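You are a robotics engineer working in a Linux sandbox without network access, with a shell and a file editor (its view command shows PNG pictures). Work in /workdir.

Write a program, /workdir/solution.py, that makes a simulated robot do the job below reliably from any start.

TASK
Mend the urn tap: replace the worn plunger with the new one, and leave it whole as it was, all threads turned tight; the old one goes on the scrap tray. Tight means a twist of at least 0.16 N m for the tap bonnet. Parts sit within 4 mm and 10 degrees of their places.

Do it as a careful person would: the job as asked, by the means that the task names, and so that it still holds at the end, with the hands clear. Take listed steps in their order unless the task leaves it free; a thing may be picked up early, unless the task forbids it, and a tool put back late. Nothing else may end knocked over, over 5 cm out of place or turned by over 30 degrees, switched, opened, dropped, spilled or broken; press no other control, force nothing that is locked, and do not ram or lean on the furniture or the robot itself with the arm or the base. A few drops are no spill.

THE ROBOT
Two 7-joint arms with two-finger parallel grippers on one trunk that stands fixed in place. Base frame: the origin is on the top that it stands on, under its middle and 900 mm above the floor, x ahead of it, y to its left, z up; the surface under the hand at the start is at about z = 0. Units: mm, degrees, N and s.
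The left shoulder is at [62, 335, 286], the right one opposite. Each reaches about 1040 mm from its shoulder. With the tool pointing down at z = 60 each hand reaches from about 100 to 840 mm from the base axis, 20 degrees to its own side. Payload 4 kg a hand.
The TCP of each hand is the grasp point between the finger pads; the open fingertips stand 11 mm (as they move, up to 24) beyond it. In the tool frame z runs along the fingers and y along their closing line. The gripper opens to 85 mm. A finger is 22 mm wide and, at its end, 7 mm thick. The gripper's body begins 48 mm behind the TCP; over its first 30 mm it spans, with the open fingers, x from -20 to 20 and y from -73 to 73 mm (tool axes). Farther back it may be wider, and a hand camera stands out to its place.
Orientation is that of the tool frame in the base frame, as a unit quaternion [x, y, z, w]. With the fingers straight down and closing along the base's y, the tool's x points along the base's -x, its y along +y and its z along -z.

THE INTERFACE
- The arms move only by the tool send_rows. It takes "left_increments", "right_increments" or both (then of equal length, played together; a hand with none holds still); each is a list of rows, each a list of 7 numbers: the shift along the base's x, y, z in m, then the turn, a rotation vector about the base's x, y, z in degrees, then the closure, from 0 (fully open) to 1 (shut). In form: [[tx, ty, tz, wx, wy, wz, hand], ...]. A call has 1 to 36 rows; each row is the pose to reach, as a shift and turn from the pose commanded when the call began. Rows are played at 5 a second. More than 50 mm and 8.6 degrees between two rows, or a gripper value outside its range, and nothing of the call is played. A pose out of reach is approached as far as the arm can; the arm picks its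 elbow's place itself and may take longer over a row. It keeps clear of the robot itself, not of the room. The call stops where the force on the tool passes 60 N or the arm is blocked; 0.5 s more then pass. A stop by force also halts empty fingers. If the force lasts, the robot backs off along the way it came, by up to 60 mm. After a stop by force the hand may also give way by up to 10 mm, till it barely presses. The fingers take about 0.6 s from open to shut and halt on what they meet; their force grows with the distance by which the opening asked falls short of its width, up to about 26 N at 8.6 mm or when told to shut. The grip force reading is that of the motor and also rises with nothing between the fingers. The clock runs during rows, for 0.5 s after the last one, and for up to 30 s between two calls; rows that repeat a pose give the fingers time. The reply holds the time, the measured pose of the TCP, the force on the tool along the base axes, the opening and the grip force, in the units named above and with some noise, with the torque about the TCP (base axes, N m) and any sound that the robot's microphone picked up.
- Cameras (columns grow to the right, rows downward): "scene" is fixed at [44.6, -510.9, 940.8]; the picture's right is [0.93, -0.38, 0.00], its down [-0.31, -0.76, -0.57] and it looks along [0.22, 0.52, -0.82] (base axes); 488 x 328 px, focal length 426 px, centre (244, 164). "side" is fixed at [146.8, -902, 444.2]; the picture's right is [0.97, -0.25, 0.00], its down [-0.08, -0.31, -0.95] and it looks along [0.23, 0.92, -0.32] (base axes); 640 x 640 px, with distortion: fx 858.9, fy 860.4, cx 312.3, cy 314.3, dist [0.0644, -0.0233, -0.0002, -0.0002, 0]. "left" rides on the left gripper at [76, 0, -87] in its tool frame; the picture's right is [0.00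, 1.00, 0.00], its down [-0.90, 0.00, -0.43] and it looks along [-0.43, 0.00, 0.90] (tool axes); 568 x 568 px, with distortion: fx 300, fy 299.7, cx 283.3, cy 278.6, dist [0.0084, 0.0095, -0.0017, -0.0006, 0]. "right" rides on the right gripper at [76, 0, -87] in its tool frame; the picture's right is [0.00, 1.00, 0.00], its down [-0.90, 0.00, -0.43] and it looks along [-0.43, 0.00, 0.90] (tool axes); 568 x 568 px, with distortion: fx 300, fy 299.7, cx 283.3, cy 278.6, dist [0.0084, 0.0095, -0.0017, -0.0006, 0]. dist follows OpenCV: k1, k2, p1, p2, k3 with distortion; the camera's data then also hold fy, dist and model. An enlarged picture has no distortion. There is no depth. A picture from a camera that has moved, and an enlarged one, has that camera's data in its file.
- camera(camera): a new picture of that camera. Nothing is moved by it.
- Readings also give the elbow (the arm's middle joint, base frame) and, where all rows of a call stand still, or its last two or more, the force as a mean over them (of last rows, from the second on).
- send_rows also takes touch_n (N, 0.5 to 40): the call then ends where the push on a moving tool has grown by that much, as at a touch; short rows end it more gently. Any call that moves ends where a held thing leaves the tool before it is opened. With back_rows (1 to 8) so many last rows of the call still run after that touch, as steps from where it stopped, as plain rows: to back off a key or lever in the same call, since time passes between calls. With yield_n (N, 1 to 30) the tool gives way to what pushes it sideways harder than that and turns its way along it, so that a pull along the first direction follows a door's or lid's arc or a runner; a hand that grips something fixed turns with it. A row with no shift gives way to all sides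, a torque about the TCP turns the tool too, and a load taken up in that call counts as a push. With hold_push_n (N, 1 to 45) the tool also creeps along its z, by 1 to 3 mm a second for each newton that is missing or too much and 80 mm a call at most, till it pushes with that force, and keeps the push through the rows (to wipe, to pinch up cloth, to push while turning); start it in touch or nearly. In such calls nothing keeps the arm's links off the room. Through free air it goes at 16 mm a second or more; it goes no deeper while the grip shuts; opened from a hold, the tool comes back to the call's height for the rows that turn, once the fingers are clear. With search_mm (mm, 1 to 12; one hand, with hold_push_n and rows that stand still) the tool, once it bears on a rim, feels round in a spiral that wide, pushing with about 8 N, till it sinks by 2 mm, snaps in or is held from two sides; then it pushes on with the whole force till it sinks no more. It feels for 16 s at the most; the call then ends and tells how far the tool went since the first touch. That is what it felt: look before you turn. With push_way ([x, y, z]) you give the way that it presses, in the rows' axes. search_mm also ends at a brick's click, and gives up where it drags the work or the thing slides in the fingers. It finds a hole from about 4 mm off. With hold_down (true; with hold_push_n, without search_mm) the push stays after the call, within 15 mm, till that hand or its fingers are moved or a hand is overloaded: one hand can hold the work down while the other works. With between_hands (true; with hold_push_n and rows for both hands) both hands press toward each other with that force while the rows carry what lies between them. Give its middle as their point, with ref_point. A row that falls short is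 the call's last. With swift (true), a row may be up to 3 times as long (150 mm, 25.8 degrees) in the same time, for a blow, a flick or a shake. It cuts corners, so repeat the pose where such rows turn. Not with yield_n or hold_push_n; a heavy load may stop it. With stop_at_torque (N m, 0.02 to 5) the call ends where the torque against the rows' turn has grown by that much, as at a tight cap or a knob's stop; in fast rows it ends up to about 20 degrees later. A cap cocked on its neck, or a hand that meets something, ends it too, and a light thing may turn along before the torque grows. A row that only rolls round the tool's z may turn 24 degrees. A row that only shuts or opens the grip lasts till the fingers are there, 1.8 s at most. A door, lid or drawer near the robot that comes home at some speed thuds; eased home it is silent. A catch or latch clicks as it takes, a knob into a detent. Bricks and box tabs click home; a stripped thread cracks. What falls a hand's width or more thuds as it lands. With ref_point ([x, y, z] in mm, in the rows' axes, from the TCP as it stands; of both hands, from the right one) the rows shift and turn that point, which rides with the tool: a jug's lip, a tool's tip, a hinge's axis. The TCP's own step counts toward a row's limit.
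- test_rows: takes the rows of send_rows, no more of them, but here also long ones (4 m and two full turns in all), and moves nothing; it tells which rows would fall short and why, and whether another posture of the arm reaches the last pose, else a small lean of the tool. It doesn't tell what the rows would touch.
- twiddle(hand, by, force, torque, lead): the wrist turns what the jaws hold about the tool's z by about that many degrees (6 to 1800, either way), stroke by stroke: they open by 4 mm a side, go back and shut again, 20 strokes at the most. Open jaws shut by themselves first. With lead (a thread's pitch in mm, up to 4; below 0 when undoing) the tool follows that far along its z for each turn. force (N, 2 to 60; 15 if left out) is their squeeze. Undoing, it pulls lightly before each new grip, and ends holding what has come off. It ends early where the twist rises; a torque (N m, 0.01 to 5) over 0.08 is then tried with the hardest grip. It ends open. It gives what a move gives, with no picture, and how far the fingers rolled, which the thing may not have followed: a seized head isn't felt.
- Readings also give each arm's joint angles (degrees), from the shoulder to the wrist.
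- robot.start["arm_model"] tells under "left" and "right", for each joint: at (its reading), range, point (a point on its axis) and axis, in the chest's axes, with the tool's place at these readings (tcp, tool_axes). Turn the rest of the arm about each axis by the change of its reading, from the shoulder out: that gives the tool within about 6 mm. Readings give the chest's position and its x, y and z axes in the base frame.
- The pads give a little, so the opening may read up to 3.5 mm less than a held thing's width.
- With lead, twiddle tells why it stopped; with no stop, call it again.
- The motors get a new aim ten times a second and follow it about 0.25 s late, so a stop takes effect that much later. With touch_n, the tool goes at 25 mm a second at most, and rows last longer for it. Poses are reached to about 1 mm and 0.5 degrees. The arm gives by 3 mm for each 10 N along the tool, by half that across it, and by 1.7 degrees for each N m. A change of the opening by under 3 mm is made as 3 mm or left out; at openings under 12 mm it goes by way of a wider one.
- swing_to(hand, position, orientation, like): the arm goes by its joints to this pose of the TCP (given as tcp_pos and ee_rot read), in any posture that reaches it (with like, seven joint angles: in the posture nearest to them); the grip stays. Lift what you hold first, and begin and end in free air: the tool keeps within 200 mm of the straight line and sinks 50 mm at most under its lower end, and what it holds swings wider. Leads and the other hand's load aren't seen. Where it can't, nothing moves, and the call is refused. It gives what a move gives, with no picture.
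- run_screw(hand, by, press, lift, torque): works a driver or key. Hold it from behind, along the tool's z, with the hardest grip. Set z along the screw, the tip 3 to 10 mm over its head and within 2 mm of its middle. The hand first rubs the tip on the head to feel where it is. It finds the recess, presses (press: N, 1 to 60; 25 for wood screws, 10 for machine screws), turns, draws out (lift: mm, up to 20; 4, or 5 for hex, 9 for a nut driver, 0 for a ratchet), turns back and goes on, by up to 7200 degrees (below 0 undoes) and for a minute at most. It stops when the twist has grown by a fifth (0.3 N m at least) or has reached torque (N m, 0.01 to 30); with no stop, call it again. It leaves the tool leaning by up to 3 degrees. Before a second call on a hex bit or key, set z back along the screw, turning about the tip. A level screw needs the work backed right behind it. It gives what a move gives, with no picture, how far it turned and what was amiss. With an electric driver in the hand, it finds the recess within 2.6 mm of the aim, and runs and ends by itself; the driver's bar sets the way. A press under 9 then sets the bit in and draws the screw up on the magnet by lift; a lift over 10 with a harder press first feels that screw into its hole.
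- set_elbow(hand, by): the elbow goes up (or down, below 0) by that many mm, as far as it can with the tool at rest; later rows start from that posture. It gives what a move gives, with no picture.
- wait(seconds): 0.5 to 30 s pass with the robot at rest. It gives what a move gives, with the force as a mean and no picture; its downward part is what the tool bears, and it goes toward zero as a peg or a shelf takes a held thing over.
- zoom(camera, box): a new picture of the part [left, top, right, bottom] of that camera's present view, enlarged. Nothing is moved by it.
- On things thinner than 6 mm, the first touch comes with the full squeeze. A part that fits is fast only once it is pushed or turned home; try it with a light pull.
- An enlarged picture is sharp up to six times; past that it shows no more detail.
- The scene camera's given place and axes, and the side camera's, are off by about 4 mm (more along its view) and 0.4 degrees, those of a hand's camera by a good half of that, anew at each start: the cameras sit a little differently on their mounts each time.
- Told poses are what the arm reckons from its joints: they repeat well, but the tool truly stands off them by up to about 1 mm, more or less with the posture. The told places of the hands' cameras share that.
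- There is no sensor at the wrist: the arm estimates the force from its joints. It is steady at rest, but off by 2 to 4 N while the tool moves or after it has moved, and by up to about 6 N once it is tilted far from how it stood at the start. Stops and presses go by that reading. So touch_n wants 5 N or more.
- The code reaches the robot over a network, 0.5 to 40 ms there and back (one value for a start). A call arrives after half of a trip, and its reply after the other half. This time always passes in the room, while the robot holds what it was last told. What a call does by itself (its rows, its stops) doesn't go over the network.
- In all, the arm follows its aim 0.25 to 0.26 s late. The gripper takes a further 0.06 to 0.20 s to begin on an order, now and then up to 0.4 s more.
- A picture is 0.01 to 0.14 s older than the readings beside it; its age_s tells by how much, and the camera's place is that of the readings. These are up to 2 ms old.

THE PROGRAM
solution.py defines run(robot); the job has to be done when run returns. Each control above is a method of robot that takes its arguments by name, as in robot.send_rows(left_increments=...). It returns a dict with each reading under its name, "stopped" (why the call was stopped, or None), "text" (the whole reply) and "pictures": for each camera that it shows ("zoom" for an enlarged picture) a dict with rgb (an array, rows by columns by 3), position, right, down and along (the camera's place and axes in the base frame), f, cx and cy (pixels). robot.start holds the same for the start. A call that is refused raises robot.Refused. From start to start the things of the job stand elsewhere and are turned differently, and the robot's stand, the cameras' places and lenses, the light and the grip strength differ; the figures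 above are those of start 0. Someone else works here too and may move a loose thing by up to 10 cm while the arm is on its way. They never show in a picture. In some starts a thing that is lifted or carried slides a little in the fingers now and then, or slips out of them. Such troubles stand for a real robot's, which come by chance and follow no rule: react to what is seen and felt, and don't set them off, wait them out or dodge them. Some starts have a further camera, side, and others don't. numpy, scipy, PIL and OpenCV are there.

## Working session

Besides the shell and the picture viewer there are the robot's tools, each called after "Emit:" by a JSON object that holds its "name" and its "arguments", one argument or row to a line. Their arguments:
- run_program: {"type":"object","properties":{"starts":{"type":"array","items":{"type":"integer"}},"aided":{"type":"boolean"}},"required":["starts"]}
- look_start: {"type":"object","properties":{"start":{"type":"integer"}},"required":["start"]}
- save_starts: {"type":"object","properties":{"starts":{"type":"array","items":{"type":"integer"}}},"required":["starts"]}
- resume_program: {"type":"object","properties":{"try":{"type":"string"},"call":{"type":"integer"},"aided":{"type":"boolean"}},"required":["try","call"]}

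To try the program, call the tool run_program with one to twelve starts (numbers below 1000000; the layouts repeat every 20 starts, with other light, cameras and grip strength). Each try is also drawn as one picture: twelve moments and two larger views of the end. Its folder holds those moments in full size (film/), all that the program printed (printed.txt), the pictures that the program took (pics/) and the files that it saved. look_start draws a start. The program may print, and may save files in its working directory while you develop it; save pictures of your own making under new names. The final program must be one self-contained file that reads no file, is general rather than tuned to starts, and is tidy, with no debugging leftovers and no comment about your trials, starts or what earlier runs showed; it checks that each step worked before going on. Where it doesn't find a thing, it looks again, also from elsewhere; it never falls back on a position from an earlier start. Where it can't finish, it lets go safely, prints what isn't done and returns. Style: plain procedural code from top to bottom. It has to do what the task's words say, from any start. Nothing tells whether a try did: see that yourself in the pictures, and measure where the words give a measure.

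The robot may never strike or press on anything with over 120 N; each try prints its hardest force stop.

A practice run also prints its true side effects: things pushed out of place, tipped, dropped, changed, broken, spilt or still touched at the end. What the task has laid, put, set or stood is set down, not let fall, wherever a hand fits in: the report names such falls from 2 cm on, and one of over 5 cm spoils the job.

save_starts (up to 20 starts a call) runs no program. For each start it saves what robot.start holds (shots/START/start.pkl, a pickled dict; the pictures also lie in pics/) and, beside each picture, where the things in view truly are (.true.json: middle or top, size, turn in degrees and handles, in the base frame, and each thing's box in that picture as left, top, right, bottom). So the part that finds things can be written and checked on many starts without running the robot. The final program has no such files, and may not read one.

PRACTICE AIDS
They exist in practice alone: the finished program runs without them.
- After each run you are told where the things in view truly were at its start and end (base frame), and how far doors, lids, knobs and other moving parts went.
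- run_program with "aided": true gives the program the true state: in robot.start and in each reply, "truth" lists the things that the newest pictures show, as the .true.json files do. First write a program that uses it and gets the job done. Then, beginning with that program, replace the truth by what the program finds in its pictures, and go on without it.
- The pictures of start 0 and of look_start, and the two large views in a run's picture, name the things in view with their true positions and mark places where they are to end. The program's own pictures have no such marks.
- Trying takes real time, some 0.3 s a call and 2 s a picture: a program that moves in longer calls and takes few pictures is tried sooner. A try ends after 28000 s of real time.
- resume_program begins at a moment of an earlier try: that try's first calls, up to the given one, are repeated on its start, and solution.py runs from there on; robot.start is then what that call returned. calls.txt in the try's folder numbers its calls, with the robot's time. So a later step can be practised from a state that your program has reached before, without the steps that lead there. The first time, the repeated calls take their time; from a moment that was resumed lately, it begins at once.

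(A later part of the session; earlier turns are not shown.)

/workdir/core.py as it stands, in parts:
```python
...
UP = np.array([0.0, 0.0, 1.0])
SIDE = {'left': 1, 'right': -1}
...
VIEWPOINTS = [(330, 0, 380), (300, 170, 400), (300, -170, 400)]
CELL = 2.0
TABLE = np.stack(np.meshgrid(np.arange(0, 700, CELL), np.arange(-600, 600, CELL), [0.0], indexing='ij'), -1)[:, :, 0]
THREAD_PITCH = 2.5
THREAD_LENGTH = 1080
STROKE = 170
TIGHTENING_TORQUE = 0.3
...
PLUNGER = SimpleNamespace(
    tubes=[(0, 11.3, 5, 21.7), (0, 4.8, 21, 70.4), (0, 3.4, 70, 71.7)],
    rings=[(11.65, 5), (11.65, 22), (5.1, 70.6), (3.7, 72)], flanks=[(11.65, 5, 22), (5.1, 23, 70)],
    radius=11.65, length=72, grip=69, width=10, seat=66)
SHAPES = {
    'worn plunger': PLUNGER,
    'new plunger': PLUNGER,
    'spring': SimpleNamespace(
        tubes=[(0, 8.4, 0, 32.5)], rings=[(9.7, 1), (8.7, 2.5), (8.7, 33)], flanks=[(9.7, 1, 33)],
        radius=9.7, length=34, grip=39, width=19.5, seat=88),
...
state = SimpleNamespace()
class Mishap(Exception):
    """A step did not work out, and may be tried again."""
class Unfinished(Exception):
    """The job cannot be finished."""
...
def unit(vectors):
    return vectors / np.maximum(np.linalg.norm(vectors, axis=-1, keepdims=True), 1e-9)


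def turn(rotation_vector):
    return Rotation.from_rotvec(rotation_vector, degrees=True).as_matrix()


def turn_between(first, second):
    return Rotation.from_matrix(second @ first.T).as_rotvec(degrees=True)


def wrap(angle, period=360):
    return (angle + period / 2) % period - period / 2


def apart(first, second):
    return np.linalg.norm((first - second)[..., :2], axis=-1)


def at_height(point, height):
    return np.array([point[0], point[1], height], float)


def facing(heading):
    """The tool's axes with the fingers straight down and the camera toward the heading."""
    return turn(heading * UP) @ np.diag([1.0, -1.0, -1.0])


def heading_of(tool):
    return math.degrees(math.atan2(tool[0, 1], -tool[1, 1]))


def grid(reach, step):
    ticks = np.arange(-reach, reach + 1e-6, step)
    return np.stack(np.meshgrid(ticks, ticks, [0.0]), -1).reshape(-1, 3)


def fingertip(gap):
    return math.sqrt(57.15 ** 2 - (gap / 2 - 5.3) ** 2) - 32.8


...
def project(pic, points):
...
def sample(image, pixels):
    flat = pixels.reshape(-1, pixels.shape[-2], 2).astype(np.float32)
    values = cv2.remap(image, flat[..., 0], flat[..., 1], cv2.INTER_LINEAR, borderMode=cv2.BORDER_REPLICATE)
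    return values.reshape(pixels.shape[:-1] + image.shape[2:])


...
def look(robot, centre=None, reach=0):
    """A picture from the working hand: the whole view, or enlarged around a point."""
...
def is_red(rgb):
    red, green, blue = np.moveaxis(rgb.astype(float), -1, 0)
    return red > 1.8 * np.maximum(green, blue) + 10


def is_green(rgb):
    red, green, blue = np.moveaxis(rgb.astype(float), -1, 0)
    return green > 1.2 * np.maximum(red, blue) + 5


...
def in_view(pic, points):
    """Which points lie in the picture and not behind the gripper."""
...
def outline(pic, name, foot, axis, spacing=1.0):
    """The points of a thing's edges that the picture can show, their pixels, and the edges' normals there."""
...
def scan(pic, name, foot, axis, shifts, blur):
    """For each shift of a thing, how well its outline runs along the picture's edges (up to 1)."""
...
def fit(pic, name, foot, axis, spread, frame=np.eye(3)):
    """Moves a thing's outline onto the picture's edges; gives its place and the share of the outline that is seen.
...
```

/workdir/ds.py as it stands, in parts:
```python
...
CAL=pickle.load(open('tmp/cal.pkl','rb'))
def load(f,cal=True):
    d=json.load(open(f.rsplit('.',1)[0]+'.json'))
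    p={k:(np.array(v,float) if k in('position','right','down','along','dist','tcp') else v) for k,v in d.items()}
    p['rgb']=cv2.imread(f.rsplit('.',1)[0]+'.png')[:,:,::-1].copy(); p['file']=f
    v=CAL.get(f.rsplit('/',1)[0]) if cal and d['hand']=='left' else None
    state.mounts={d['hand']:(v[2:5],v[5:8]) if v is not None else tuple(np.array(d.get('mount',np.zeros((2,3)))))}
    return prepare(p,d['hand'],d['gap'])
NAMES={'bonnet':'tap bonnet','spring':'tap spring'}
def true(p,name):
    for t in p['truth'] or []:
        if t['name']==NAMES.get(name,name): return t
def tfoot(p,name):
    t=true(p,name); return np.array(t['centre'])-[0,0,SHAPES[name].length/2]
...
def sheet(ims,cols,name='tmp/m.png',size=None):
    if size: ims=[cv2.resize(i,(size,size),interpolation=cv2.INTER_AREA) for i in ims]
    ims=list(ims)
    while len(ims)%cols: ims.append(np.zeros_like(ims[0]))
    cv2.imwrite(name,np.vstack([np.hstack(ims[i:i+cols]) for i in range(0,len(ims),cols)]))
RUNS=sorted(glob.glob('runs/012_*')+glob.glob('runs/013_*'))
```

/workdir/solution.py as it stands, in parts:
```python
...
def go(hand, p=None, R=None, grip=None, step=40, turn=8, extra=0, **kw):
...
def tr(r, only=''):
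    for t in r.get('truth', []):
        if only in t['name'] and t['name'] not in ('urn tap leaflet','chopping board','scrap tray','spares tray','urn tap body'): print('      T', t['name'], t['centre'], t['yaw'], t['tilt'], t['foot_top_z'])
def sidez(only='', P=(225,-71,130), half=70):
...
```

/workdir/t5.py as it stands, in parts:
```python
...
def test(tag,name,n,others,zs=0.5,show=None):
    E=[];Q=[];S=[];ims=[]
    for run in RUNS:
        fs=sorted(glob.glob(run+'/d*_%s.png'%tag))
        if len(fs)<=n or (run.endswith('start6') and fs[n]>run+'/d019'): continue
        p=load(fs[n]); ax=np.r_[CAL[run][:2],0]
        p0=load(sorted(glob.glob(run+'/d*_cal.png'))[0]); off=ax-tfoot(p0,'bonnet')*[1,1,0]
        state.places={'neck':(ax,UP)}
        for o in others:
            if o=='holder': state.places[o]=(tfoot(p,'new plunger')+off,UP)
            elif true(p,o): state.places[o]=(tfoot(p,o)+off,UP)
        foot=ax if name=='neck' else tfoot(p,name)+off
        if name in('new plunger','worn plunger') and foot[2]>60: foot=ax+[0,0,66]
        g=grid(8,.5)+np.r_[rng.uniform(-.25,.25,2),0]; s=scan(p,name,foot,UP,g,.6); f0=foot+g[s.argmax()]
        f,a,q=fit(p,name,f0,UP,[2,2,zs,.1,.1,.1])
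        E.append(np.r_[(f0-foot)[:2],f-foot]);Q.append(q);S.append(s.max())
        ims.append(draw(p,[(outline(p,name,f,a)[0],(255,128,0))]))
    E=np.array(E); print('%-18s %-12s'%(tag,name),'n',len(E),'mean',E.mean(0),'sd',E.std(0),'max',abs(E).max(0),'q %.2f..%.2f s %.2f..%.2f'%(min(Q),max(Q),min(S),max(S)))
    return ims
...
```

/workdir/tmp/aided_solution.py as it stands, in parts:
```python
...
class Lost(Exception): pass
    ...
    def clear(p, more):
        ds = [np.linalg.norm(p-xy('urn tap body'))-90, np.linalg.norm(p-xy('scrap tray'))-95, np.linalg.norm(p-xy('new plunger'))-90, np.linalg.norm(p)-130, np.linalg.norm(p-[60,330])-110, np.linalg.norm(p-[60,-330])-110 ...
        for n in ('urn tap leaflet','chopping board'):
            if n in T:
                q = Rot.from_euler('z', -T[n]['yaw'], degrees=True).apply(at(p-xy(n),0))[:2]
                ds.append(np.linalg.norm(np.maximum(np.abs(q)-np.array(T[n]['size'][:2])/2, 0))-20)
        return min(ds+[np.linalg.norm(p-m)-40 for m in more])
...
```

```bash
cd /workdir && python3 - <<'EOF'
s=open('core.py').read()
s=s.replace("""    tubes=[(0, 11.3, 5, 21.7), (0, 4.8, 21, 70.4), (0, 3.4, 70, 71.7)],
    rings=[(11.65, 5), (11.65, 22), (5.1, 70.6), (3.7, 72)], flanks=[(11.65, 5, 22), (5.1, 23, 70)],
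    radius=11.65,""","""    tubes=[(0, 11.1, 4.2, 21.7), (0, 4.8, 21, 70.4), (0, 3.4, 70, 71.7)],
    rings=[(11.4, 4.2), (11.4, 22), (5.05, 70.6), (3.7, 72)], flanks=[(11.4, 4.2, 22), (5.05, 23, 70)],
    radius=11.5,""")
s+='''

def lever_match(pic):
    """For each degree of half a turn, how well the bonnet's red lever is matched by a block that heads that way."""
    foot, red = state.places['bonnet'][0], is_red(pic['rgb'])
    corners = np.array([(x, y, z) for x in (-6.7, 6.7) for y in (-4.7, 4.7) for z in (56, 89.7)])
    matches = []
    for heading in range(180):
        block = np.zeros(red.shape, np.uint8)
        pixels = project(pic, foot + corners @ turn(heading * UP).T)
        cv2.fillConvexPoly(block, cv2.convexHull(np.round(16 * pixels).astype(np.int32)), 1, shift=4)
        matches.append(np.sum(2 * red[block > 0] - 1))
    return np.array(matches)


def patches(pic, colour, height, least, most):
    """The rectangles around patches of a colour, taken to lie at that height, with an area between least and most."""
    cells = TABLE + height * UP
    mask = colour(sample(pic['rgb'], project(pic, cells))) & in_view(pic, cells)
    outlines = cv2.findContours(cv2.morphologyEx(mask.astype(np.uint8), cv2.MORPH_CLOSE, np.ones((3, 3))),
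                                cv2.RETR_EXTERNAL, cv2.CHAIN_APPROX_SIMPLE)[0]
    boxes = [cv2.minAreaRect(TABLE[line[:, 0, 1], line[:, 0, 0], :2].astype(np.float32)) for line in outlines]
    return [cv2.boxPoints(box).astype(float) for box in boxes if least < box[1][0] * box[1][1] < most]


def clutter(pic):
    """Which cells of the table show something else than its bare top, and which cells are seen at all."""
    smooth = cv2.GaussianBlur(pic['log'], (0, 0), 1.2)
    steep = np.hypot(cv2.Sobel(smooth, -1, 1, 0), cv2.Sobel(smooth, -1, 0, 1)).max(2) > 0.2
    busy = steep | is_green(pic['rgb']) | is_red(pic['rgb'])
    seen = in_view(pic, TABLE)
    return (sample(busy.astype(np.float32), project(pic, TABLE)) > 0.3) & seen, seen


# Moving the working hand

def note(reply):
    state.readings.update(reply)
    return reply


def reading(name):
    return np.array(state.readings[state.hand + '_' + name], float)


def tool_pose():
    return reading('tcp_pos') + state.bias[state.hand], Rotation.from_quat(reading('ee_rot')).as_matrix()


def shoulder(hand):
    return np.array([62.0, 335.0 * SIDE[hand], 286.0])


def bearing(hand, point):
    way = point - shoulder(hand)
    return math.degrees(math.atan2(way[1], way[0]))


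def play(robot, poses, **options):
    """Leads the tool through the poses, one a row; False if it was stopped on the way."""
    for first in range(0, len(poses), 20):
        start, tool = tool_pose()
        rows = [[*(position - start) / 1000, *turn_between(tool, axes), 1 - state.opening / 85]
                for position, axes in poses[first:first + 20]]
        reply = note(robot.send_rows(**{state.hand + '_increments': np.array(rows).tolist()}, **options))
        if state.held:
            position, tool = tool_pose()
            state.places[state.held] = position + tool @ state.hold[0], tool @ state.hold[1]
            if reading('finger_gap') < 0.6 * state.width or 'left the' in (reply['stopped'] or ''):
                name, state.held = state.held, None
                raise Mishap('the %s is no longer in the fingers' % name)
        if reply['stopped']:
            return False
    return True


def line(position, tool, step):
    """The poses on a straight way to a pose; the wrist turns the way round that keeps it within its range."""
    start, first = tool_pose()
    middle = bearing(state.hand, (start + position) / 2)
    spin = wrap(heading_of(tool) - middle) - wrap(heading_of(first) - middle)
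    if abs(wrap(spin)) < 30:
        spin = wrap(spin)
    rest = turn_between(first, turn(-spin * UP) @ tool)
    count = math.ceil(max(np.linalg.norm(position - start) / step, math.hypot(spin, np.linalg.norm(rest)) / 7.5, 0.1))
    return [(start + share * (position - start), turn(share * spin * UP) @ turn(share * rest) @ first)
            for share in np.arange(1, count + 1) / count]


def move(robot, position, tool=None, step=35, exact=False):
    """Goes straight through free air, and checks that the tool got there."""
    tool = tool_pose()[1] if tool is None else tool
    for _ in range(4):
        if not play(robot, line(position, tool, step)):
            raise Mishap('the hand was stopped on its way')
        if exact:
            note(robot.wait(seconds=0.5))
        miss = np.linalg.norm(position - tool_pose()[0]) + np.linalg.norm(turn_between(tool, tool_pose()[1]))
        if miss < (0.4 if exact else 4):
            break
    if miss > 4:
        raise Mishap('the hand does not reach there')


def feel(robot, position, force, step=4):
    """Goes slowly straight to a position; True if it met that much force before it got there."""
    return not play(robot, line(position, tool_pose()[1], step), touch_n=force)


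def set_fingers(robot, opening):
    state.opening = opening
    play(robot, [tool_pose()] * 2)


def cruise_height(hold, held):
    """The height of the tool at which the fingers and what they hold pass over everything."""
    tops = [100] + [foot[2] + SHAPES[name].length for name, (foot, _) in state.places.items() if name != held]
    return max(tops) + 25 + (max(hold[0][2], 25) if held else 25)


def travel(robot, position, tool):
    """Goes up, across and down again."""
    start, height = tool_pose()[0], cruise_height(state.hold, state.held)
    if apart(start, position) > 30 or np.linalg.norm(turn_between(tool, tool_pose()[1])) > 10:
        if start[2] < height - 2:
            move(robot, at_height(start, height), step=25)
        if position[2] < height - 2:
            move(robot, at_height(position, height), tool)
    move(robot, position, tool)


def park(robot):
    aside = np.array([290.0, 590.0 * SIDE[state.hand], 330.0])
    travel(robot, aside, facing(bearing(state.hand, aside)))


def take_over(robot, hand):
    if hand != state.hand:
        park(robot)
        state.hand = hand


def clear_arms(robot):
    """Brings both arms from wherever they are into a plain posture at their sides, the outer one first."""
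    for hand in sorted(SIDE, key=lambda hand: -SIDE[hand] * robot.start[hand + '_tcp_pos'][1]):
        state.hand, side = hand, SIDE[hand]
        start, tool = tool_pose()
        play(robot, line(at_height(start, max(start[2], 380)), tool, 35))
        play(robot, line(np.array([360, side * max(side * start[1], 250), 400]), tool, 35))
        note(robot.swing_to(hand=hand, position=[340, side * 400, 380], orientation=[1, 0, 0, 0],
                            like=[-13 * side, 0, 0, 100, 0, 80, 13 * side]))
        if hand == 'right':
            park(robot)
    state.hand = 'left'


# Choosing grips and spots

def pose_for(hold, foot, axis, heading):
    """The tool's pose, about toward the heading, that brings a part held in this way to a place."""
    way = facing(heading) @ hold[1]
    across = np.cross(way, axis)
    tool = turn(unit(across) * math.degrees(math.atan2(np.linalg.norm(across), way @ axis))) @ facing(heading)
    return foot - tool @ hold[0], tool


def obstacles(name):
    """Upright cylinders (x, y, radius, top) around everything but the named part."""
    found = [(0, 0, 80, 140), (0, 0, 45, 900), (62, 335, 85, 500), (62, -335, 85, 500)]
    for other, (foot, axis) in state.places.items():
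        for _, radius, low, high in SHAPES[other].tubes if other != name else ():
            for point in foot + np.linspace(low, high, 4)[:, None] * axis:
                found.append((*point[:2], radius, point[2] + radius * (1 - abs(axis[2]))))
    for corners, height in state.trays.values():
        for first, second in zip(corners, np.roll(corners, 1, 0)):
            found += [(*point, 3, height) for point in np.linspace(first, second, 20)]
    return np.array(found + state.fixtures)


def hand_points(opening):
    """Points on the outside of the fingers, the gripper, its camera and the wrist, in the tool's frame."""
    half, tip = opening / 2, fingertip(opening)
    rings = [(11, half, tip), (11, half + 8, tip), (11, half + 14, 0), (20, half + 30, -15), (20, half + 32, -48),
             (38, 0, -50), (30, 45, -80), (35, 35, -130), (35, 35, -200), (40, 40, -300)]
    points = [(sx * x, sy * y, z) for x, y, z in rings for sx in (-1, 0, 1) for sy in (-1, 1)]
    return np.array(points + [(x, y, z) for x, z in ((60, -78), (98, -65), (105, -110)) for y in (-24, 0, 24)])


def strain(hand, pose, opening, around):
    """How awkward a pose and the way down to it are: under 10 is fine, over 100 is out of reach or collides."""
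    position, tool = pose
    wrist = position - 309.5 * tool[:, 2]
    spans = [np.linalg.norm(wrist + rise * UP - shoulder(hand)) for rise in (0, max(0, 215 - position[2]))]
    twist = abs(wrap(heading_of(tool) - bearing(hand, wrist)))
    points = position + hand_points(opening) @ tool.T
    beside = np.linalg.norm(points[:, None, :2] - around[:, :2], axis=-1) - around[:, 2]
    room = np.maximum(beside, points[:, 2:] - around[:, 3]).min()
    short = max(0, 280 - min(spans), max(spans) - 700)
    return (short / 10 + 100 * (short > 25) + (twist / 90) ** 2 + 100 * (twist > 150)
            + max(0, 15 - room) / 2 + 100 * (room < -2))


def best_pose(hand, name, hold, foot, axis, headings=None):
    """The least awkward pose that has a part at a place, and its strain."""
    if headings is None and axis[2] > 0.7:
        headings = range(0, 360, 15)
    elif headings is None:
        headings = [math.degrees(math.atan2(axis[1], axis[0])) + (0 if hold[1][0] > 0 else 180)]
    poses, around = [pose_for(hold, foot, axis, heading) for heading in headings], obstacles(name)
    strains = [strain(hand, pose, SHAPES[name].width + 20, around) for pose in poses]
    return poses[int(np.argmin(strains))], min(strains)


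def upright_hold(name, lean):
    axis = np.array([math.sin(math.radians(lean)), 0, -math.cos(math.radians(lean))])
    return -SHAPES[name].grip * axis, axis


def choose_grip(name, destination):
    """The hand and the hold that suit both where a part is and where it is to go."""
    options = []
    for hand in SIDE:
        for lean in (0, -12, 12, -24, 24):
            hold = upright_hold(name, lean)
            cost = best_pose(hand, name, hold, *state.places[name])[1] + best_pose(hand, name, hold, *destination)[1]
            options.append((cost + abs(lean) / 6 + (hand != state.hand), hand, hold))
    cost, hand, hold = min(options, key=lambda option: option[0])
    if cost > 100:
        raise Unfinished('no hand can get at the %s' % name)
    return hand, hold


def free_spot(name):
    """A bare spot on the table near the tap, with room for the hand around it."""
    room = CELL * cv2.distanceTransform(state.bare.astype(np.uint8), cv2.DIST_L2, 5)
    for other, (foot, _) in state.places.items():
        if other != name:
            room = np.minimum(room, apart(TABLE, foot) - (75 if other == 'neck' else 45))
    span = apart(TABLE, shoulder(state.hand))
    room = np.minimum(room, np.minimum(span - 220, 700 - span))
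    merit = np.minimum(room, 70) - 0.12 * apart(TABLE, state.places['neck'][0])
    if room.flat[merit.argmax()] < 30:
        raise Unfinished('there is no free spot for the %s' % name)
    return TABLE.reshape(-1, 3)[merit.argmax()]


# Finding things

def in_tap(name):
    foot = state.places[name][0]
    return foot[2] > 55 and apart(foot, state.places['neck'][0]) < 6


def relocate(name, foot, axis):
    """Notes a thing's new place; what stands on the same axis has moved with it."""
    old = state.places[name][0]
    for other, place in state.places.items():
        if other != name and other != state.held and apart(place[0], old) < 5:
            state.places[other] = place[0] + at_height(foot - old, 0), place[1]
    state.places[name] = foot, axis


def sight(robot, name, reach=8, pic=None):
    """Looks for a thing within reach of its last place and corrects that; False if it is not there."""
    shape, (foot, axis) = SHAPES[name], state.places[name]
    if pic is None:
        heights = [height for _, height in shape.rings]
        pic = look(robot, foot + (min(heights) + max(heights)) / 2 * axis, shape.radius + reach + 0.2 * shape.length)
    step = max(0.5, reach / 30)
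    shifts = grid(reach, step)
    scores = scan(pic, name, foot, axis, shifts, step)
    before = dict(state.places)
    relocate(name, foot + shifts[scores.argmax()], axis)
    foot, axis, share = fit(pic, name, *state.places[name], [2, 2, 0.2, 0.1, 0.1, 0.1])
    if share < 0.5 or scores.max() < 0.35:
        state.places = before
        return False
    relocate(name, at_height(foot, before[name][0][2]), before[name][1])
    return True


def sight_in_hand(robot):
    """Measures how the part sits in the fingers, as it may have slid."""
    name, (foot, axis) = state.held, state.places[state.held]
    pic = look(robot, foot + SHAPES[name].length / 2 * axis, SHAPES[name].radius + 0.3 * SHAPES[name].length + 12)
    shifts = np.arange(-22, 10, 0.5)[:, None] * UP
    scores = scan(pic, name, foot, axis, shifts, 0.6) - 0.004 * abs(shifts[:, 2])
    foot, axis, share = fit(pic, name, foot + shifts[scores.argmax()], axis, [0.6, 0.4, 2, 0.3, 1, 0.1], pic['tool'])
    if share > 0.5:
        state.places[name] = foot, axis
        state.hold = (foot - pic['tcp']) @ pic['tool'], axis @ pic['tool']
    return share > 0.5


def survey(robot, viewpoint):
    """Takes in the trays and the bare table from above."""
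    travel(robot, np.array(viewpoint, float), facing(0))
    pic = look(robot)
    busy, seen = clutter(pic)
    state.bare = seen & ~busy
    for tray, colour, height, area in (('scrap', is_red, 30, 130 * 140), ('spares', is_green, 18, 120 * 100)):
        for corners in patches(pic, colour, height / 2, 0.8 * area, 1.5 * area):
            state.trays[tray] = corners, height
    return pic


def find_things(robot):
    """Finds the tap by its bonnet's red lever, the scrap tray, and the new plunger on the spares tray."""
    for viewpoint in VIEWPOINTS:
        pic = survey(robot, viewpoint)
        levers = [corners.mean(0) for corners in patches(pic, is_red, 168, 80, 1200)]
        for lever in sorted(levers, key=np.linalg.norm):
            if 'bonnet' not in state.places:
                state.places['bonnet'] = at_height(lever, SHAPES['bonnet'].seat), UP
                if not sight(robot, 'bonnet', 15):
                    del state.places['bonnet']
        if 'spares' in state.trays and 'holder' not in state.places:
            state.places['holder'] = state.places['new plunger'] = at_height(state.trays['spares'][0].mean(0), 4), UP
            if not sight(robot, 'new plunger', 40):
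                del state.places['holder'], state.places['new plunger']
        missing = [name for name in ('bonnet', 'new plunger') if name not in state.places] + ['scrap tray'] * ('scrap' not in state.trays)
        if not missing:
            state.places['neck'] = at_height(state.places['bonnet'][0], 0), UP
            return
    raise Unfinished('not found: ' + ', '.join(missing))


def calibrate(robot):
    """Works out how the hand's camera really sits, from views of the bonnet from several sides."""
    hand, views, matches = state.hand, [], 0
    for twist, height in ((0, 280), (-85, 228), (0, 228), (85, 228)):
        foot = state.places['bonnet'][0]
        position = at_height(foot, height)
        travel(robot, position, facing(bearing(hand, foot) / 2 + twist))
        pic = look(robot, foot + 50 * UP, 48)
        if not sight(robot, 'bonnet', 12, pic):
            raise Mishap('the bonnet is not where it was')
        rim = fit(pic, 'bonnet', *state.places['bonnet'], [4, 4, 8, 0.01, 0.01, 0.01])[0] + 52 * UP
        views.append((pic, (rim - pic['position']) @ pic['tool']))

    def misfit(values):
        rim = at_height(values, SHAPES['bonnet'].seat + 52)
        errors = [((rim - pic['position']) @ pic['tool'] - values[2:5] - turn(values[5:]) @ seen) / 0.2 for pic, seen in views]
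        return np.concatenate(errors + [values[2:5] / 3, values[5:] / 0.2])

    result = least_squares(misfit, np.r_[foot[:2], np.zeros(6)])
    if abs(result.fun).max() > 8:
        raise Mishap('the views of the bonnet disagree')
    state.mounts[hand] = result.x[2:5], result.x[5:]
    relocate('bonnet', at_height(result.x, SHAPES['bonnet'].seat), UP)


def read_lever(robot):
    """The heading of the bonnet's lever: of its two ends, the one nearer to where it was last known."""
    pic = look(robot, state.places['bonnet'][0] + 70 * UP, 35)
    state.lever += wrap(lever_match(pic).argmax() - state.lever, 180)


# Handling the parts

def roll(robot, by, rise=0.0, step=15):
    """Turns the tool about the tap's axis, and follows the thread."""
    centre, (position, tool) = state.places['neck'][0], tool_pose()
    shares = np.linspace(0, 1, math.ceil(abs(by) / step) + 1)[1:]
    if not play(robot, [(centre + turn(share * by * UP) @ (position - centre) + share * rise * UP, turn(share * by * UP) @ tool)
                        for share in shares]):
        raise Mishap('the hand was stopped while it turned')


def grip(robot, name, width):
    set_fingers(robot, 0)
    if abs(reading('finger_gap') - width) > 4:
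        set_fingers(robot, SHAPES[name].width + 20)
        raise Mishap('the fingers did not close on the %s' % name)
    (foot, axis), (position, tool) = state.places[name], tool_pose()
    state.held, state.width = name, width
    state.hold = (foot - position) @ tool * [1, 0, 1], unit(axis @ tool * [1, 0, 1])


def release(robot):
    name, state.held = state.held, None
    set_fingers(robot, state.width + 17)
    return name


def regrip_bonnet(robot, heading, height):
    """Opens the fingers, and turns them back around the bonnet to that heading."""
    release(robot)
    roll(robot, wrap(heading - bearing(state.hand, state.places['neck'][0]) / 2) - wrap(heading_of(tool_pose()[1]) - bearing(state.hand, state.places['neck'][0]) / 2), step=22)
    state.places['bonnet'] = at_height(state.places['neck'][0], height), UP
    move(robot, *pose_for(upright_hold('bonnet', 0), *state.places['bonnet'], heading))


def stroke(robot, by):
    roll(robot, by, by / 360 * THREAD_PITCH)
    state.lever += by


def unscrew(robot):
    """Turns the bonnet off its thread, stroke by stroke, till it follows a light pull."""
    start = bearing(state.hand, state.places['neck'][0]) / 2 - STROKE / 2
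    height = state.places['bonnet'][0][2]
    for count in range(1, 13):
        stroke(robot, STROKE)
        height += STROKE / 360 * THREAD_PITCH
        if height > SHAPES['bonnet'].seat + THREAD_LENGTH / 360 * THREAD_PITCH + 0.3:
            position = tool_pose()[0]
            if not feel(robot, position + 9 * UP, 9, step=1.5):
                return
            move(robot, position)
        regrip_bonnet(robot, start, height)
        grip(robot, 'bonnet', SHAPES['bonnet'].width)
    raise Unfinished('the bonnet does not come off its thread')


def screw_down(robot):
    """Turns the bonnet most of the way down its thread, and then tightens it by torque."""
    middle = bearing(state.hand, state.places['neck'][0]) / 2
    height, left = SHAPES['bonnet'].seat + THREAD_LENGTH / 360 * THREAD_PITCH, THREAD_LENGTH - 60
    by = min(90, wrap(heading_of(tool_pose()[1]) - middle) + 120)
    roll(robot, -by, -by / 360 * THREAD_PITCH, step=7.5)
    state.lever -= by
    while True:
        left, height = left - by, height - by / 360 * THREAD_PITCH
        regrip_bonnet(robot, middle + (STROKE / 2 if left > 1 else 30), height)
        if left <= 1:
            break
        grip(robot, 'bonnet', SHAPES['bonnet'].width)
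        by = min(STROKE, left)
        stroke(robot, -by)
    for _ in range(3):
        reply = note(robot.twiddle(hand=state.hand, by=240, force=30, lead=THREAD_PITCH, torque=TIGHTENING_TORQUE))
        if 'torque asked for' in (reply['stopped'] or ''):
            state.places['bonnet'] = at_height(state.places['neck'][0], SHAPES['bonnet'].seat), UP
            return
    raise Mishap('the bonnet did not come tight')


def hover(robot, name, pose):
    """Brings the open fingers over a part, where the camera has it in view."""
    top = max(foot[2] + SHAPES[other].length * axis[2] + SHAPES[other].radius * (1 - axis[2])
              for other, (foot, axis) in state.places.items() if apart(foot, state.places[name][0]) < 6)
    travel(robot, at_height(pose[0], top + 45), pose[1])


def pick(robot, name, destination):
    """Looks closely at a part, grips it and lifts it clear."""
    screwed = name == 'bonnet' and in_tap(name)
    hand, hold = (state.hand, upright_hold(name, 0)) if screwed else choose_grip(name, destination)
    take_over(robot, hand)
    state.opening = SHAPES[name].width + 20
    headings = [bearing(hand, state.places[name][0]) / 2 - STROKE / 2] if screwed else None
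    pose = best_pose(hand, name, hold, *state.places[name], headings)[0]
    hover(robot, name, pose)
    if not sight(robot, 'neck' if name == 'spring' and in_tap(name) else name):
        raise Mishap('the %s is not where it was' % name)
    if name == 'bonnet':
        read_lever(robot)
    position, tool = pose_for(hold, *state.places[name], heading_of(pose[1]))
    move(robot, at_height(position, tool_pose()[0][2] - 10), tool, exact=True)
    if feel(robot, position, 9, step=5):
        raise Mishap('the fingers met something over the %s' % name)
    move(robot, position, tool, exact=True)
    grip(robot, name, SHAPES[name].width)
    if screwed:
        unscrew(robot)
    state.lever -= heading_of(tool_pose()[1]) * (name == 'bonnet')
    move(robot, tool_pose()[0] + 25 * UP, step=6)


def set_down(robot, foot):
    """Lowers the held part on to a spot till it is felt to stand there."""
    name = state.held
    position, tool = best_pose(state.hand, name, state.hold, foot, UP)[0]
    travel(robot, position + 55 * UP, tool)
    sight_in_hand(robot)
    position, tool = pose_for(state.hold, foot, UP, heading_of(tool))
    move(robot, position + 35 * UP, tool)
    touched = feel(robot, position - 8 * UP, 7)
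    if abs(state.places[name][0][2] - foot[2]) > 3:
        sight_in_hand(robot)
    if not touched or abs(state.places[name][0][2] - foot[2]) > 6:
        raise Mishap('the %s found no footing' % name)
    state.places[name] = at_height(state.places[name][0], foot[2]), UP


def put_in_tap(robot):
    """Lines the held part up with the tap's neck, and lowers it till it is felt to sit."""
    name = state.held
    seat = SHAPES[name].seat + (8 if name == 'bonnet' else 0)
    mouth = 100 if name == 'new plunger' else PLUNGER.seat + PLUNGER.length
    headings = [state.lever_home - 4 - state.lever] if name == 'bonnet' else None
    heading = heading_of(best_pose(state.hand, name, state.hold, at_height(state.places['neck'][0], seat), UP, headings)[0][1])
    for force in (12, 20, 30) if name == 'new plunger' else (7, 7, 10):
        aside = (SHAPES[name].radius + 12) * facing(heading)[:, 0]
        travel(robot, *pose_for(state.hold, at_height(state.places['neck'][0] - aside, mouth + 20), UP, heading))
        if not sight(robot, 'neck'):
            raise Mishap('the tap is not where it was')
        sight_in_hand(robot)
        position, tool = pose_for(state.hold, at_height(state.places['neck'][0], mouth + 8), UP, heading)
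        move(robot, position, tool, exact=True)
        touched = feel(robot, position + (seat - mouth - 14) * UP, force, step=3)
        if abs(state.places[name][0][2] - seat) > 3:
            sight_in_hand(robot)
        if touched and abs(state.places[name][0][2] - seat) < 3.5:
            state.places[name] = at_height(state.places['neck'][0], seat), UP
            return
        move(robot, position + 12 * UP, step=6)
    raise Mishap('the %s does not go home in the tap' % name)


def destination_for(name, goal):
    if goal == 'tap':
        return at_height(state.places['neck'][0], SHAPES[name].seat)
    if goal == 'scrap tray':
        return at_height(state.trays['scrap'][0].mean(0), 4)
    return free_spot(name)


def bring(robot, name, goal):
    """Takes a part to the tap, the scrap tray or a free spot on the table, and sees that it has stayed there."""
    pick(robot, name, (destination_for(name, goal), UP))
    if goal == 'tap':
        put_in_tap(robot)
    else:
        set_down(robot, destination_for(name, goal))
    if name == 'bonnet':
        state.lever += heading_of(tool_pose()[1])
    if name == 'bonnet' and goal == 'tap':
        screw_down(robot)
    else:
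        release(robot)
    foot = state.places[name][0]
    hover(robot, name, tool_pose())
    before = dict(state.places)
    if not sight(robot, name) or apart(state.places[name][0], foot) > 4.5:
        raise Mishap('the %s has not stayed in its place' % name)
    if goal == 'tap':
        state.places = before


def run(robot):
    vars(state).update(
        readings=dict(robot.start), hand='left', opening=85, held=None, hold=None, width=0, lever=0, lever_home=0,
        bias={hand: np.zeros(3) for hand in SIDE}, mounts={hand: (np.zeros(3), np.zeros(3)) for hand in SIDE},
        places={}, trays={}, fixtures=[], bare=None)
    clear_arms(robot)
    find_things(robot)
    for hand in ('right', 'left'):
        take_over(robot, hand)
        calibrate(robot)
    read_lever(robot)
    state.lever_home = state.lever
    bring(robot, 'bonnet', 'table')
    state.places['worn plunger'] = at_height(state.places['neck'][0], PLUNGER.seat), UP
    state.places['spring'] = at_height(state.places['neck'][0], SHAPES['spring'].seat), UP
    bring(robot, 'spring', 'table')
    bring(robot, 'worn plunger', 'scrap tray')
    bring(robot, 'new plunger', 'tap')
    bring(robot, 'spring', 'tap')
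    bring(robot, 'bonnet', 'tap')
    park(robot)
'''
s=s.replace("""            state.places['neck'] = at_height(state.places['bonnet'][0], 0), UP
            return""","""            for name, height in (('neck', 0), ('worn plunger', PLUNGER.seat), ('spring', SHAPES['spring'].seat)):
                state.places[name] = at_height(state.places['bonnet'][0], height), UP
            return""")
s=s.replace("""    state.places['worn plunger'] = at_height(state.places['neck'][0], PLUNGER.seat), UP
    state.places['spring'] = at_height(state.places['neck'][0], SHAPES['spring'].seat), UP
    bring(robot, 'spring', 'table')""","""    bring(robot, 'spring', 'table')""")
open('core.py','w').write(s)
EOF
cat > dev.py <<'EOF'


# ---------------- dev harness ----------------
import builtins, json, traceback, time as _time, functools
np.set_printoptions(suppress=True, linewidth=220, precision=2)
_log = open('log.txt', 'w')
D = {'n': 0, 'truth': {}, 't': 0, 'calls': 0}
TN = {'bonnet': 'tap bonnet', 'spring': 'tap spring'}
def L(*a): builtins.print('%3d %5.1f' % (D['calls'], D['t']), *a, file=_log, flush=True)
class Spy:
    def __init__(s, robot): s._r = robot; s.start = robot.start; s.Refused = robot.Refused
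    def __getattr__(s, name):
        def call(**kw):
            kw = INJECT(s, name, kw) or kw
            r = getattr(s._r, name)(**kw); D['calls'] += 1
            D['t'] = r.get('time', D['t']); D['last_truth'] = r.get('truth')
            for t in r.get('truth', []): D['truth'][t['name']] = t
            h = state.hand
            if r.get('stopped') or name == 'twiddle' or 'sound' in r:
                L('   stop', name, r[h+'_tcp_pos'], 'F', r[h+'_contact_force'], 'g', r[h+'_finger_gap'], (r['stopped'] or '')[:130], r.get('sound', ''), r.get('fingers rolled', ''))
            return r
        return call
def INJECT(spy, name, kw): return None
def terr(name, foot):
    t = D['truth'].get(TN.get(name, name))
    if not t: return ''
    return 'true-est %s tilt %s yaw %s' % ((np.array(t['centre'])-foot-state.places.get(name, (0, UP))[1]*SHAPES[name].length/2).round(1), t['tilt'], t['yaw'])
def _wrap(fname, after):
    f = globals()[fname]
    def g(*a, **k):
        r = f(*a, **k); after(r, *a, **k); return r
    globals()[fname] = g
def _look(pic, *a, **k):
    D['n'] += 1; pic['n'] = D['n']
    raw = D['raw']
    d = {k: (v.tolist() if hasattr(v, 'tolist') else v) for k, v in raw.items() if k != 'rgb'}
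    d.update(hand=state.hand, gap=float(pic['gap']), mount=np.array(state.mounts[state.hand]).tolist(), truth=D.get('last_truth'), held=state.held,
             places={k: np.array(v).tolist() for k, v in state.places.items()})
    json.dump(d, open('p%03d.json' % D['n'], 'w')); cv2.imwrite('p%03d.png' % D['n'], pic['rgb'][:, :, ::-1])
_wrap('look', _look)
_wrap('prepare', lambda r, pic, *a: D.update(raw=pic))
_wrap('scan', lambda r, *a, **k: D.update(score=r.max()))
def _fit(r, pic, name, foot, axis, *a, **k):
    L('  fit p%03d' % pic['n'], name, r[0], 'axis', r[1][:2].round(3)*57.3, 'share %.2f scan %.2f' % (r[2], D.get('score', 0)), terr(name, r[0]))
    im = pic['rgb'][:, :, ::-1].copy()
    for u, v in outline(pic, name, r[0], r[1])[1]: cv2.circle(im, (int(u*16), int(v*16)), 12, (255, 128, 0), -1, cv2.LINE_AA, 4)
    cv2.imwrite('o%03d.jpg' % pic['n'], im)
_wrap('fit', _fit)
_wrap('calibrate', lambda r, *a: L('calibrated', state.hand, *state.mounts[state.hand], state.places['bonnet'][0]))
_wrap('read_lever', lambda r, *a: L('lever', round(state.lever, 1), terr('bonnet', state.places['bonnet'][0])))
_wrap('choose_grip', lambda r, name, *a: L('choose', name, r[0], 'hold', r[1][0], r[1][1]))
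_wrap('free_spot', lambda r, name, *a, **k: L('spot', name, r))
_wrap('survey', lambda r, *a: L('survey', {k: v[0].mean(0).round() for k, v in state.trays.items()}))
_wrap('sight_in_hand', lambda r, *a: L('  hold', r, state.hold[0], state.hold[1][:2]*57.3))
_wrap('pick', lambda r, robot, name, *a: L('picked', name, state.hand, 'hold', state.hold[0], 'gap', reading('finger_gap'), 'gripN', reading('gripper_force'), 'F', reading('contact_force'), 'j', reading('joint angles').round()))
_wrap('feel', lambda r, robot, p, force, **k: L('  feel', force, r, 'tcp', tool_pose()[0], 'miss', tool_pose()[0]-p, 'F', reading('contact_force'), state.places[state.held][0] if state.held else ''))
_wrap('bring', lambda r, robot, name, goal: L('BROUGHT', name, goal))
_Mishap_init = Mishap.__init__
def _mi(s, *a): L('!! MISHAP', *a); _Mishap_init(s, *a)
Mishap.__init__ = _mi
def print(*a): L('PRINT', *a); builtins.print(*a)
_run = run
def run(robot):
    try: _run(Spy(robot))
    except Exception as e:
        L(traceback.format_exc()); builtins.print('EXC', repr(e)[:100])
    L('END', {k: (v['centre'], v['yaw'], v['tilt']) for k, v in D['truth'].items() if 'plunger' in k or 'tap b' in k or 'spring' in k})
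EOF
cat > mk.sh <<'EOF'
#!/bin/bash
# no argument: the clean program; else the clean program with these dev files appended
cat core.py "$@" > solution.py && python3 -m py_compile solution.py && wc -l core.py
EOF
chmod +x mk.sh; ./mk.sh dev.py
cat > t9.py <<'EOF'
from ds import *
ims=[]
for run in RUNS:
    p=load(run+'/d001_survey.png',False); state.places={}
    busy,seen=clutter(p)
    im=np.dstack([busy*255,seen*90,seen*0]).astype(np.uint8)[::-1,::-1]; ims.append(im)
    T={t['name']:np.array(t['centre'][:2]) for t in p['truth']}
    print(run[5:],'scrap',[(c.mean(0)-T['scrap tray']).round() for c in patches(p,is_red,15,.8*18200,1.5*18200)],'spares',[(c.mean(0)-T['spares tray']).round() for c in patches(p,is_green,9,.8*12000,1.5*12000)],'lever',[(c.mean(0)-T['tap bonnet']).round() for c in patches(p,is_red,168,80,1200)],end=' ')
    o=[]
    for f in sorted(glob.glob(run+'/d*_cal.png')):
        p=load(f); state.places={'bonnet':(np.r_[CAL[run][:2],90],UP)}
        o.append(wrap(lever_match(p).argmax()-true(p,'bonnet')['yaw'],180))
    print(np.array(o))
sheet(ims,3)
EOF
python3 t9.py
```

```text
822 core.py
012_start2 scrap [array([-3., -1.])] spares [array([0., 1.])] lever [array([4., 4.])] [16. -2. -1. 11. -1. -1.]Traceback (most recent call last):
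  File "/workdir/t9.py", line 8, in <module>
    print(run[5:],'scrap',[(c.mean(0)-T['scrap tray']).round() for c in patches(p,is_red,15,.8*18200,1.5*18200)],'spares',[(c.mean(0)-T['spares tray']).round() for c in patches(p,is_green,9,.8*12000,1.5*12000)],'lever',[(c.mean(0)-T['tap bonnet']).round() for c in patches(p,is_red,168,80,1200)],end=' ')
                                                                                                                                      ~^^^^^^^^^^^^^^^
KeyError: 'spares tray'
```

View /workdir/tmp/m.png

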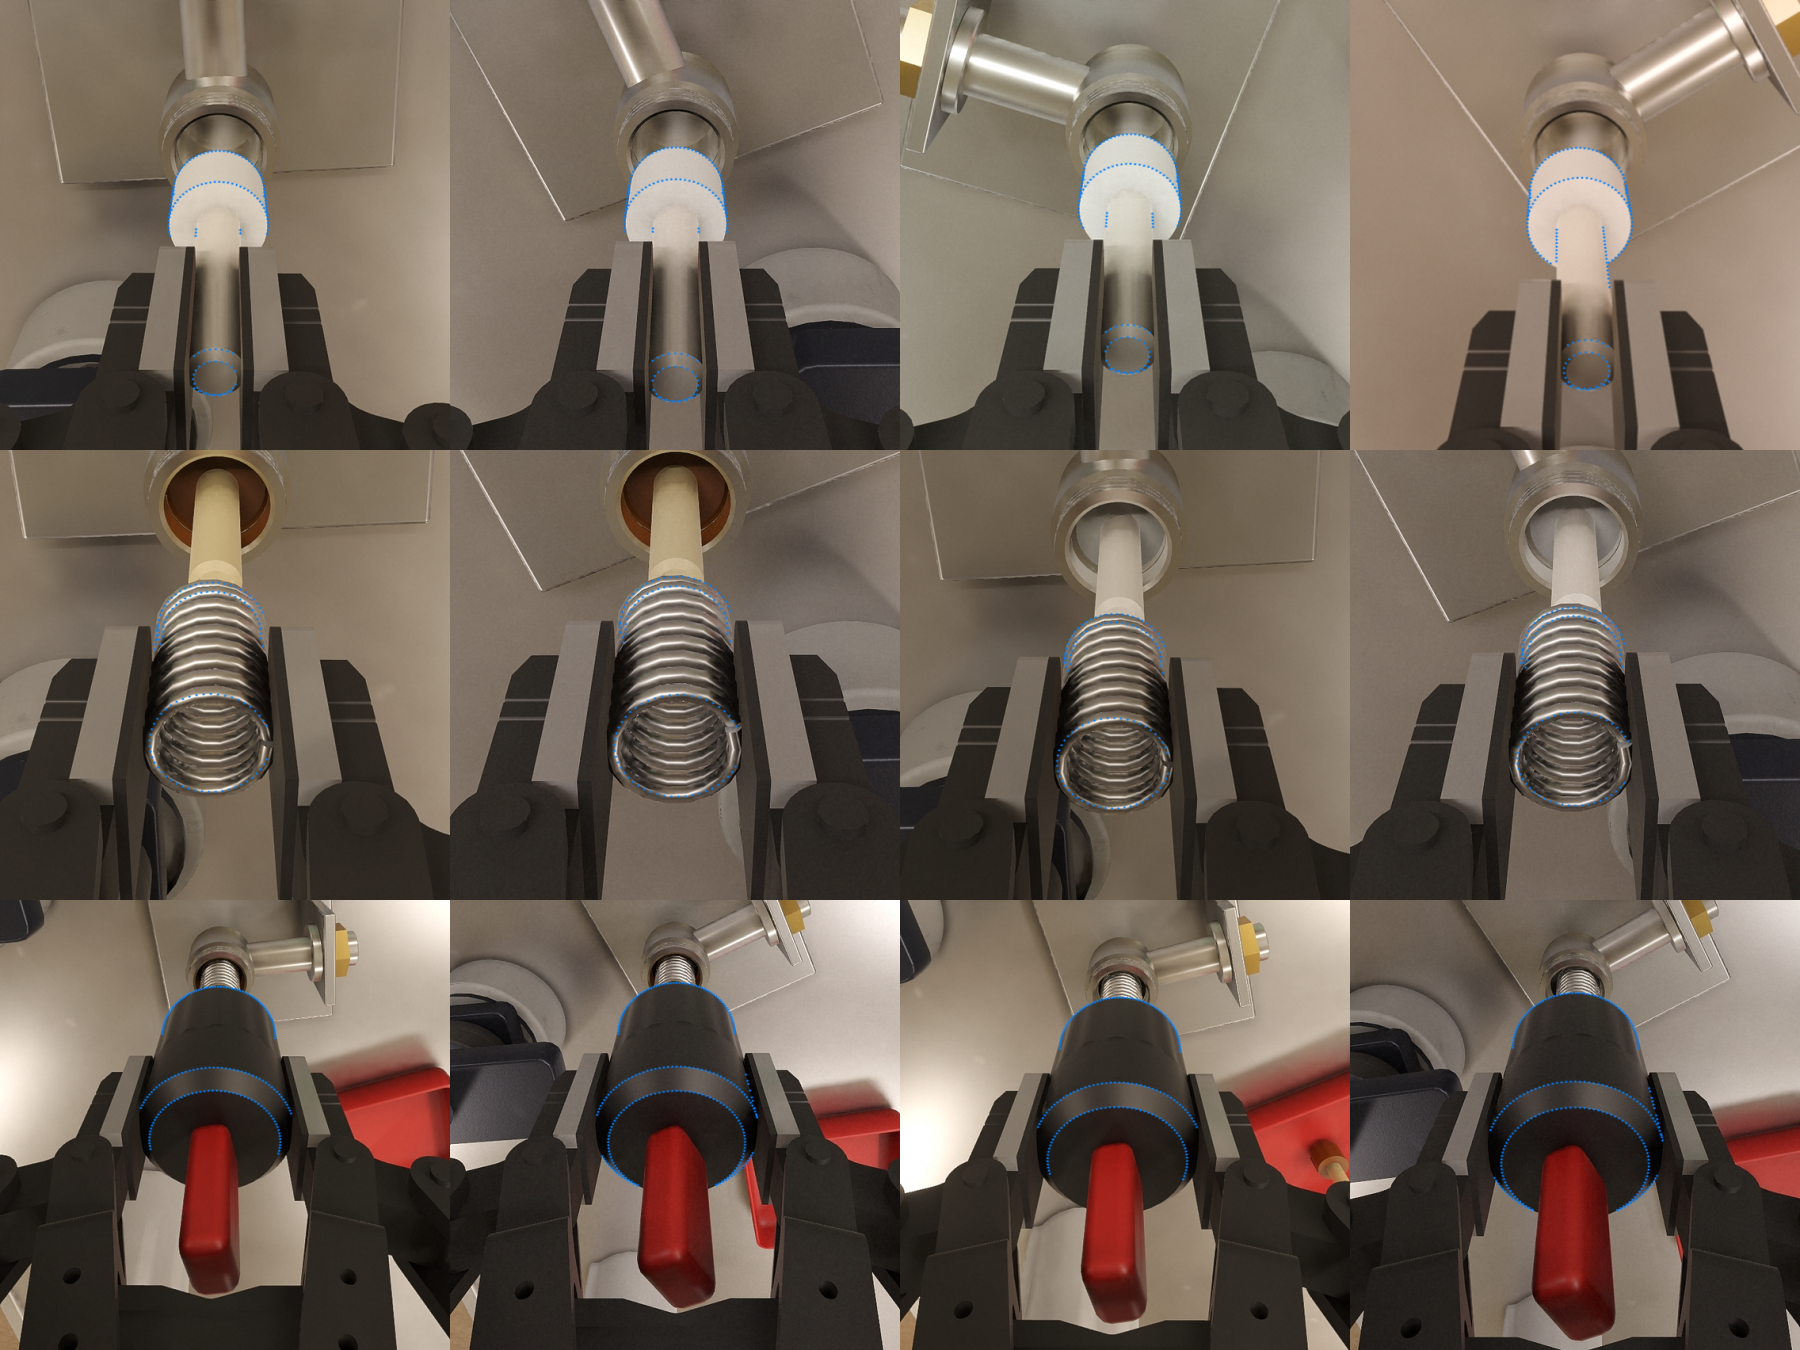

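```bash
cd /workdir && cat > t9.py <<'EOF'
from ds import *
ims=[];PP=[]
for run in RUNS:
    p=load(run+'/d001_survey.png',False); state.places={}
    busy,seen=clutter(p)
    im=np.dstack([busy*255,seen*90,seen*0]).astype(np.uint8)[::-1,::-1]; ims.append(im)
    T={t['name']:np.array(t['centre'][:2]) for t in p['truth']}
    print(run[5:],'scrap',[(c.mean(0)-T['scrap tray']).round() for c in patches(p,is_red,15,.8*18200,1.5*18200)],'spares',[(c.mean(0)-T['new plunger']).round() for c in patches(p,is_green,9,.8*12000,1.5*12000)],'lever',[(c.mean(0)-T['tap bonnet']).round() for c in patches(p,is_red,168,80,1200)])
    for f in sorted(glob.glob(run+'/d*_cal.png'))[:3]+glob.glob(run+'/d*_over_tap_bonnet.png'):
        p=load(f); foot=tfoot(p,'bonnet'); foot=fit(p,'bonnet',foot,UP,[2,2,.2,.1,.1,.1])[0]; PP.append((p,foot,true(p,'bonnet')['yaw'],is_red(p['rgb'])))
sheet(ims,3)
for a,b,r in ((7,5,0),(7,5,1),(7,5,1.5),(7,5,2),(7.2,5.2,2),(7,5,2.5)):
    core_=np.array([(x,y,z) for x in (r-a,a-r) for y in (r-b,b-r) for z in (56,90-r)])
    ball=unit(np.array([(x,y,z) for x in(-1,0,1) for y in(-1,0,1) for z in(0,1) if x or y or z],float))*r
    C=(core_[:,None]+ball).reshape(-1,3); E=[]
    for p,foot,yaw,red in PP:
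        m=[]
        for h in range(-30,31):
            block=np.zeros(red.shape,np.uint8); px=project(p,foot+C@turn((yaw+h)*UP).T)
            cv2.fillConvexPoly(block,cv2.convexHull(np.round(16*px).astype(np.int32)),1,shift=4); m.append(np.sum(2*red[block>0]-1))
        E.append(np.argmax(m)-30)
    E=np.array(E); print(a,b,r,E.mean().round(1),E.std().round(1),abs(E).max())
EOF
python3 t9.py
```

```text
012_start2 scrap [array([-3., -1.])] spares [array([-7., 20.])] lever [array([4., 4.])]
012_start5 scrap [array([-2., -3.])] spares [array([ 264., -456.]), array([ 2., 21.])] lever [array([ 3., -0.])]
013_start1 scrap [array([-2., -5.])] spares [array([-8., 15.])] lever [array([ 1., -2.])]
013_start10 scrap [array([ 2., -1.])] spares [array([ 3., 20.])] lever [array([ 7., -0.])]
013_start11 scrap [array([-0.,  2.])] spares [array([10., 21.])] lever [array([4., 1.])]
013_start12 scrap [array([-3., -6.])] spares [array([ 299., -429.]), array([ 7., 19.])] lever [array([ 1., -1.])]
013_start3 scrap [array([-2., -5.])] spares [array([-11.,  14.])] lever [array([-0., -2.])]
013_start4 scrap [array([ 2., -5.])] spares [array([ 2., 18.])] lever [array([3., 1.])]
013_start6 scrap [array([-2., -1.])] spares [array([ 206., -435.]), array([ 1., 17.])] lever [array([4., 0.])]
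013_start7 scrap [array([-2., -7.])] spares [array([ 2., 18.])] lever [array([ 0., -2.])]
013_start8 scrap [array([-1.,  1.])] spares [array([ 4., 22.])] lever [array([3., 3.])]
013_start9 scrap [array([-1.,  0.])] spares [array([10., 21.])] lever [array([6., 1.])]
7 5 0 -0.1 10.9 17
7 5 1 -0.8 7.7 15
7 5 1.5 -0.7 5.8 15
7 5 2 -0.4 3.3 10
7.2 5.2 2 -0.8 6.0 15
7 5 2.5 -0.1 3.1 9
```

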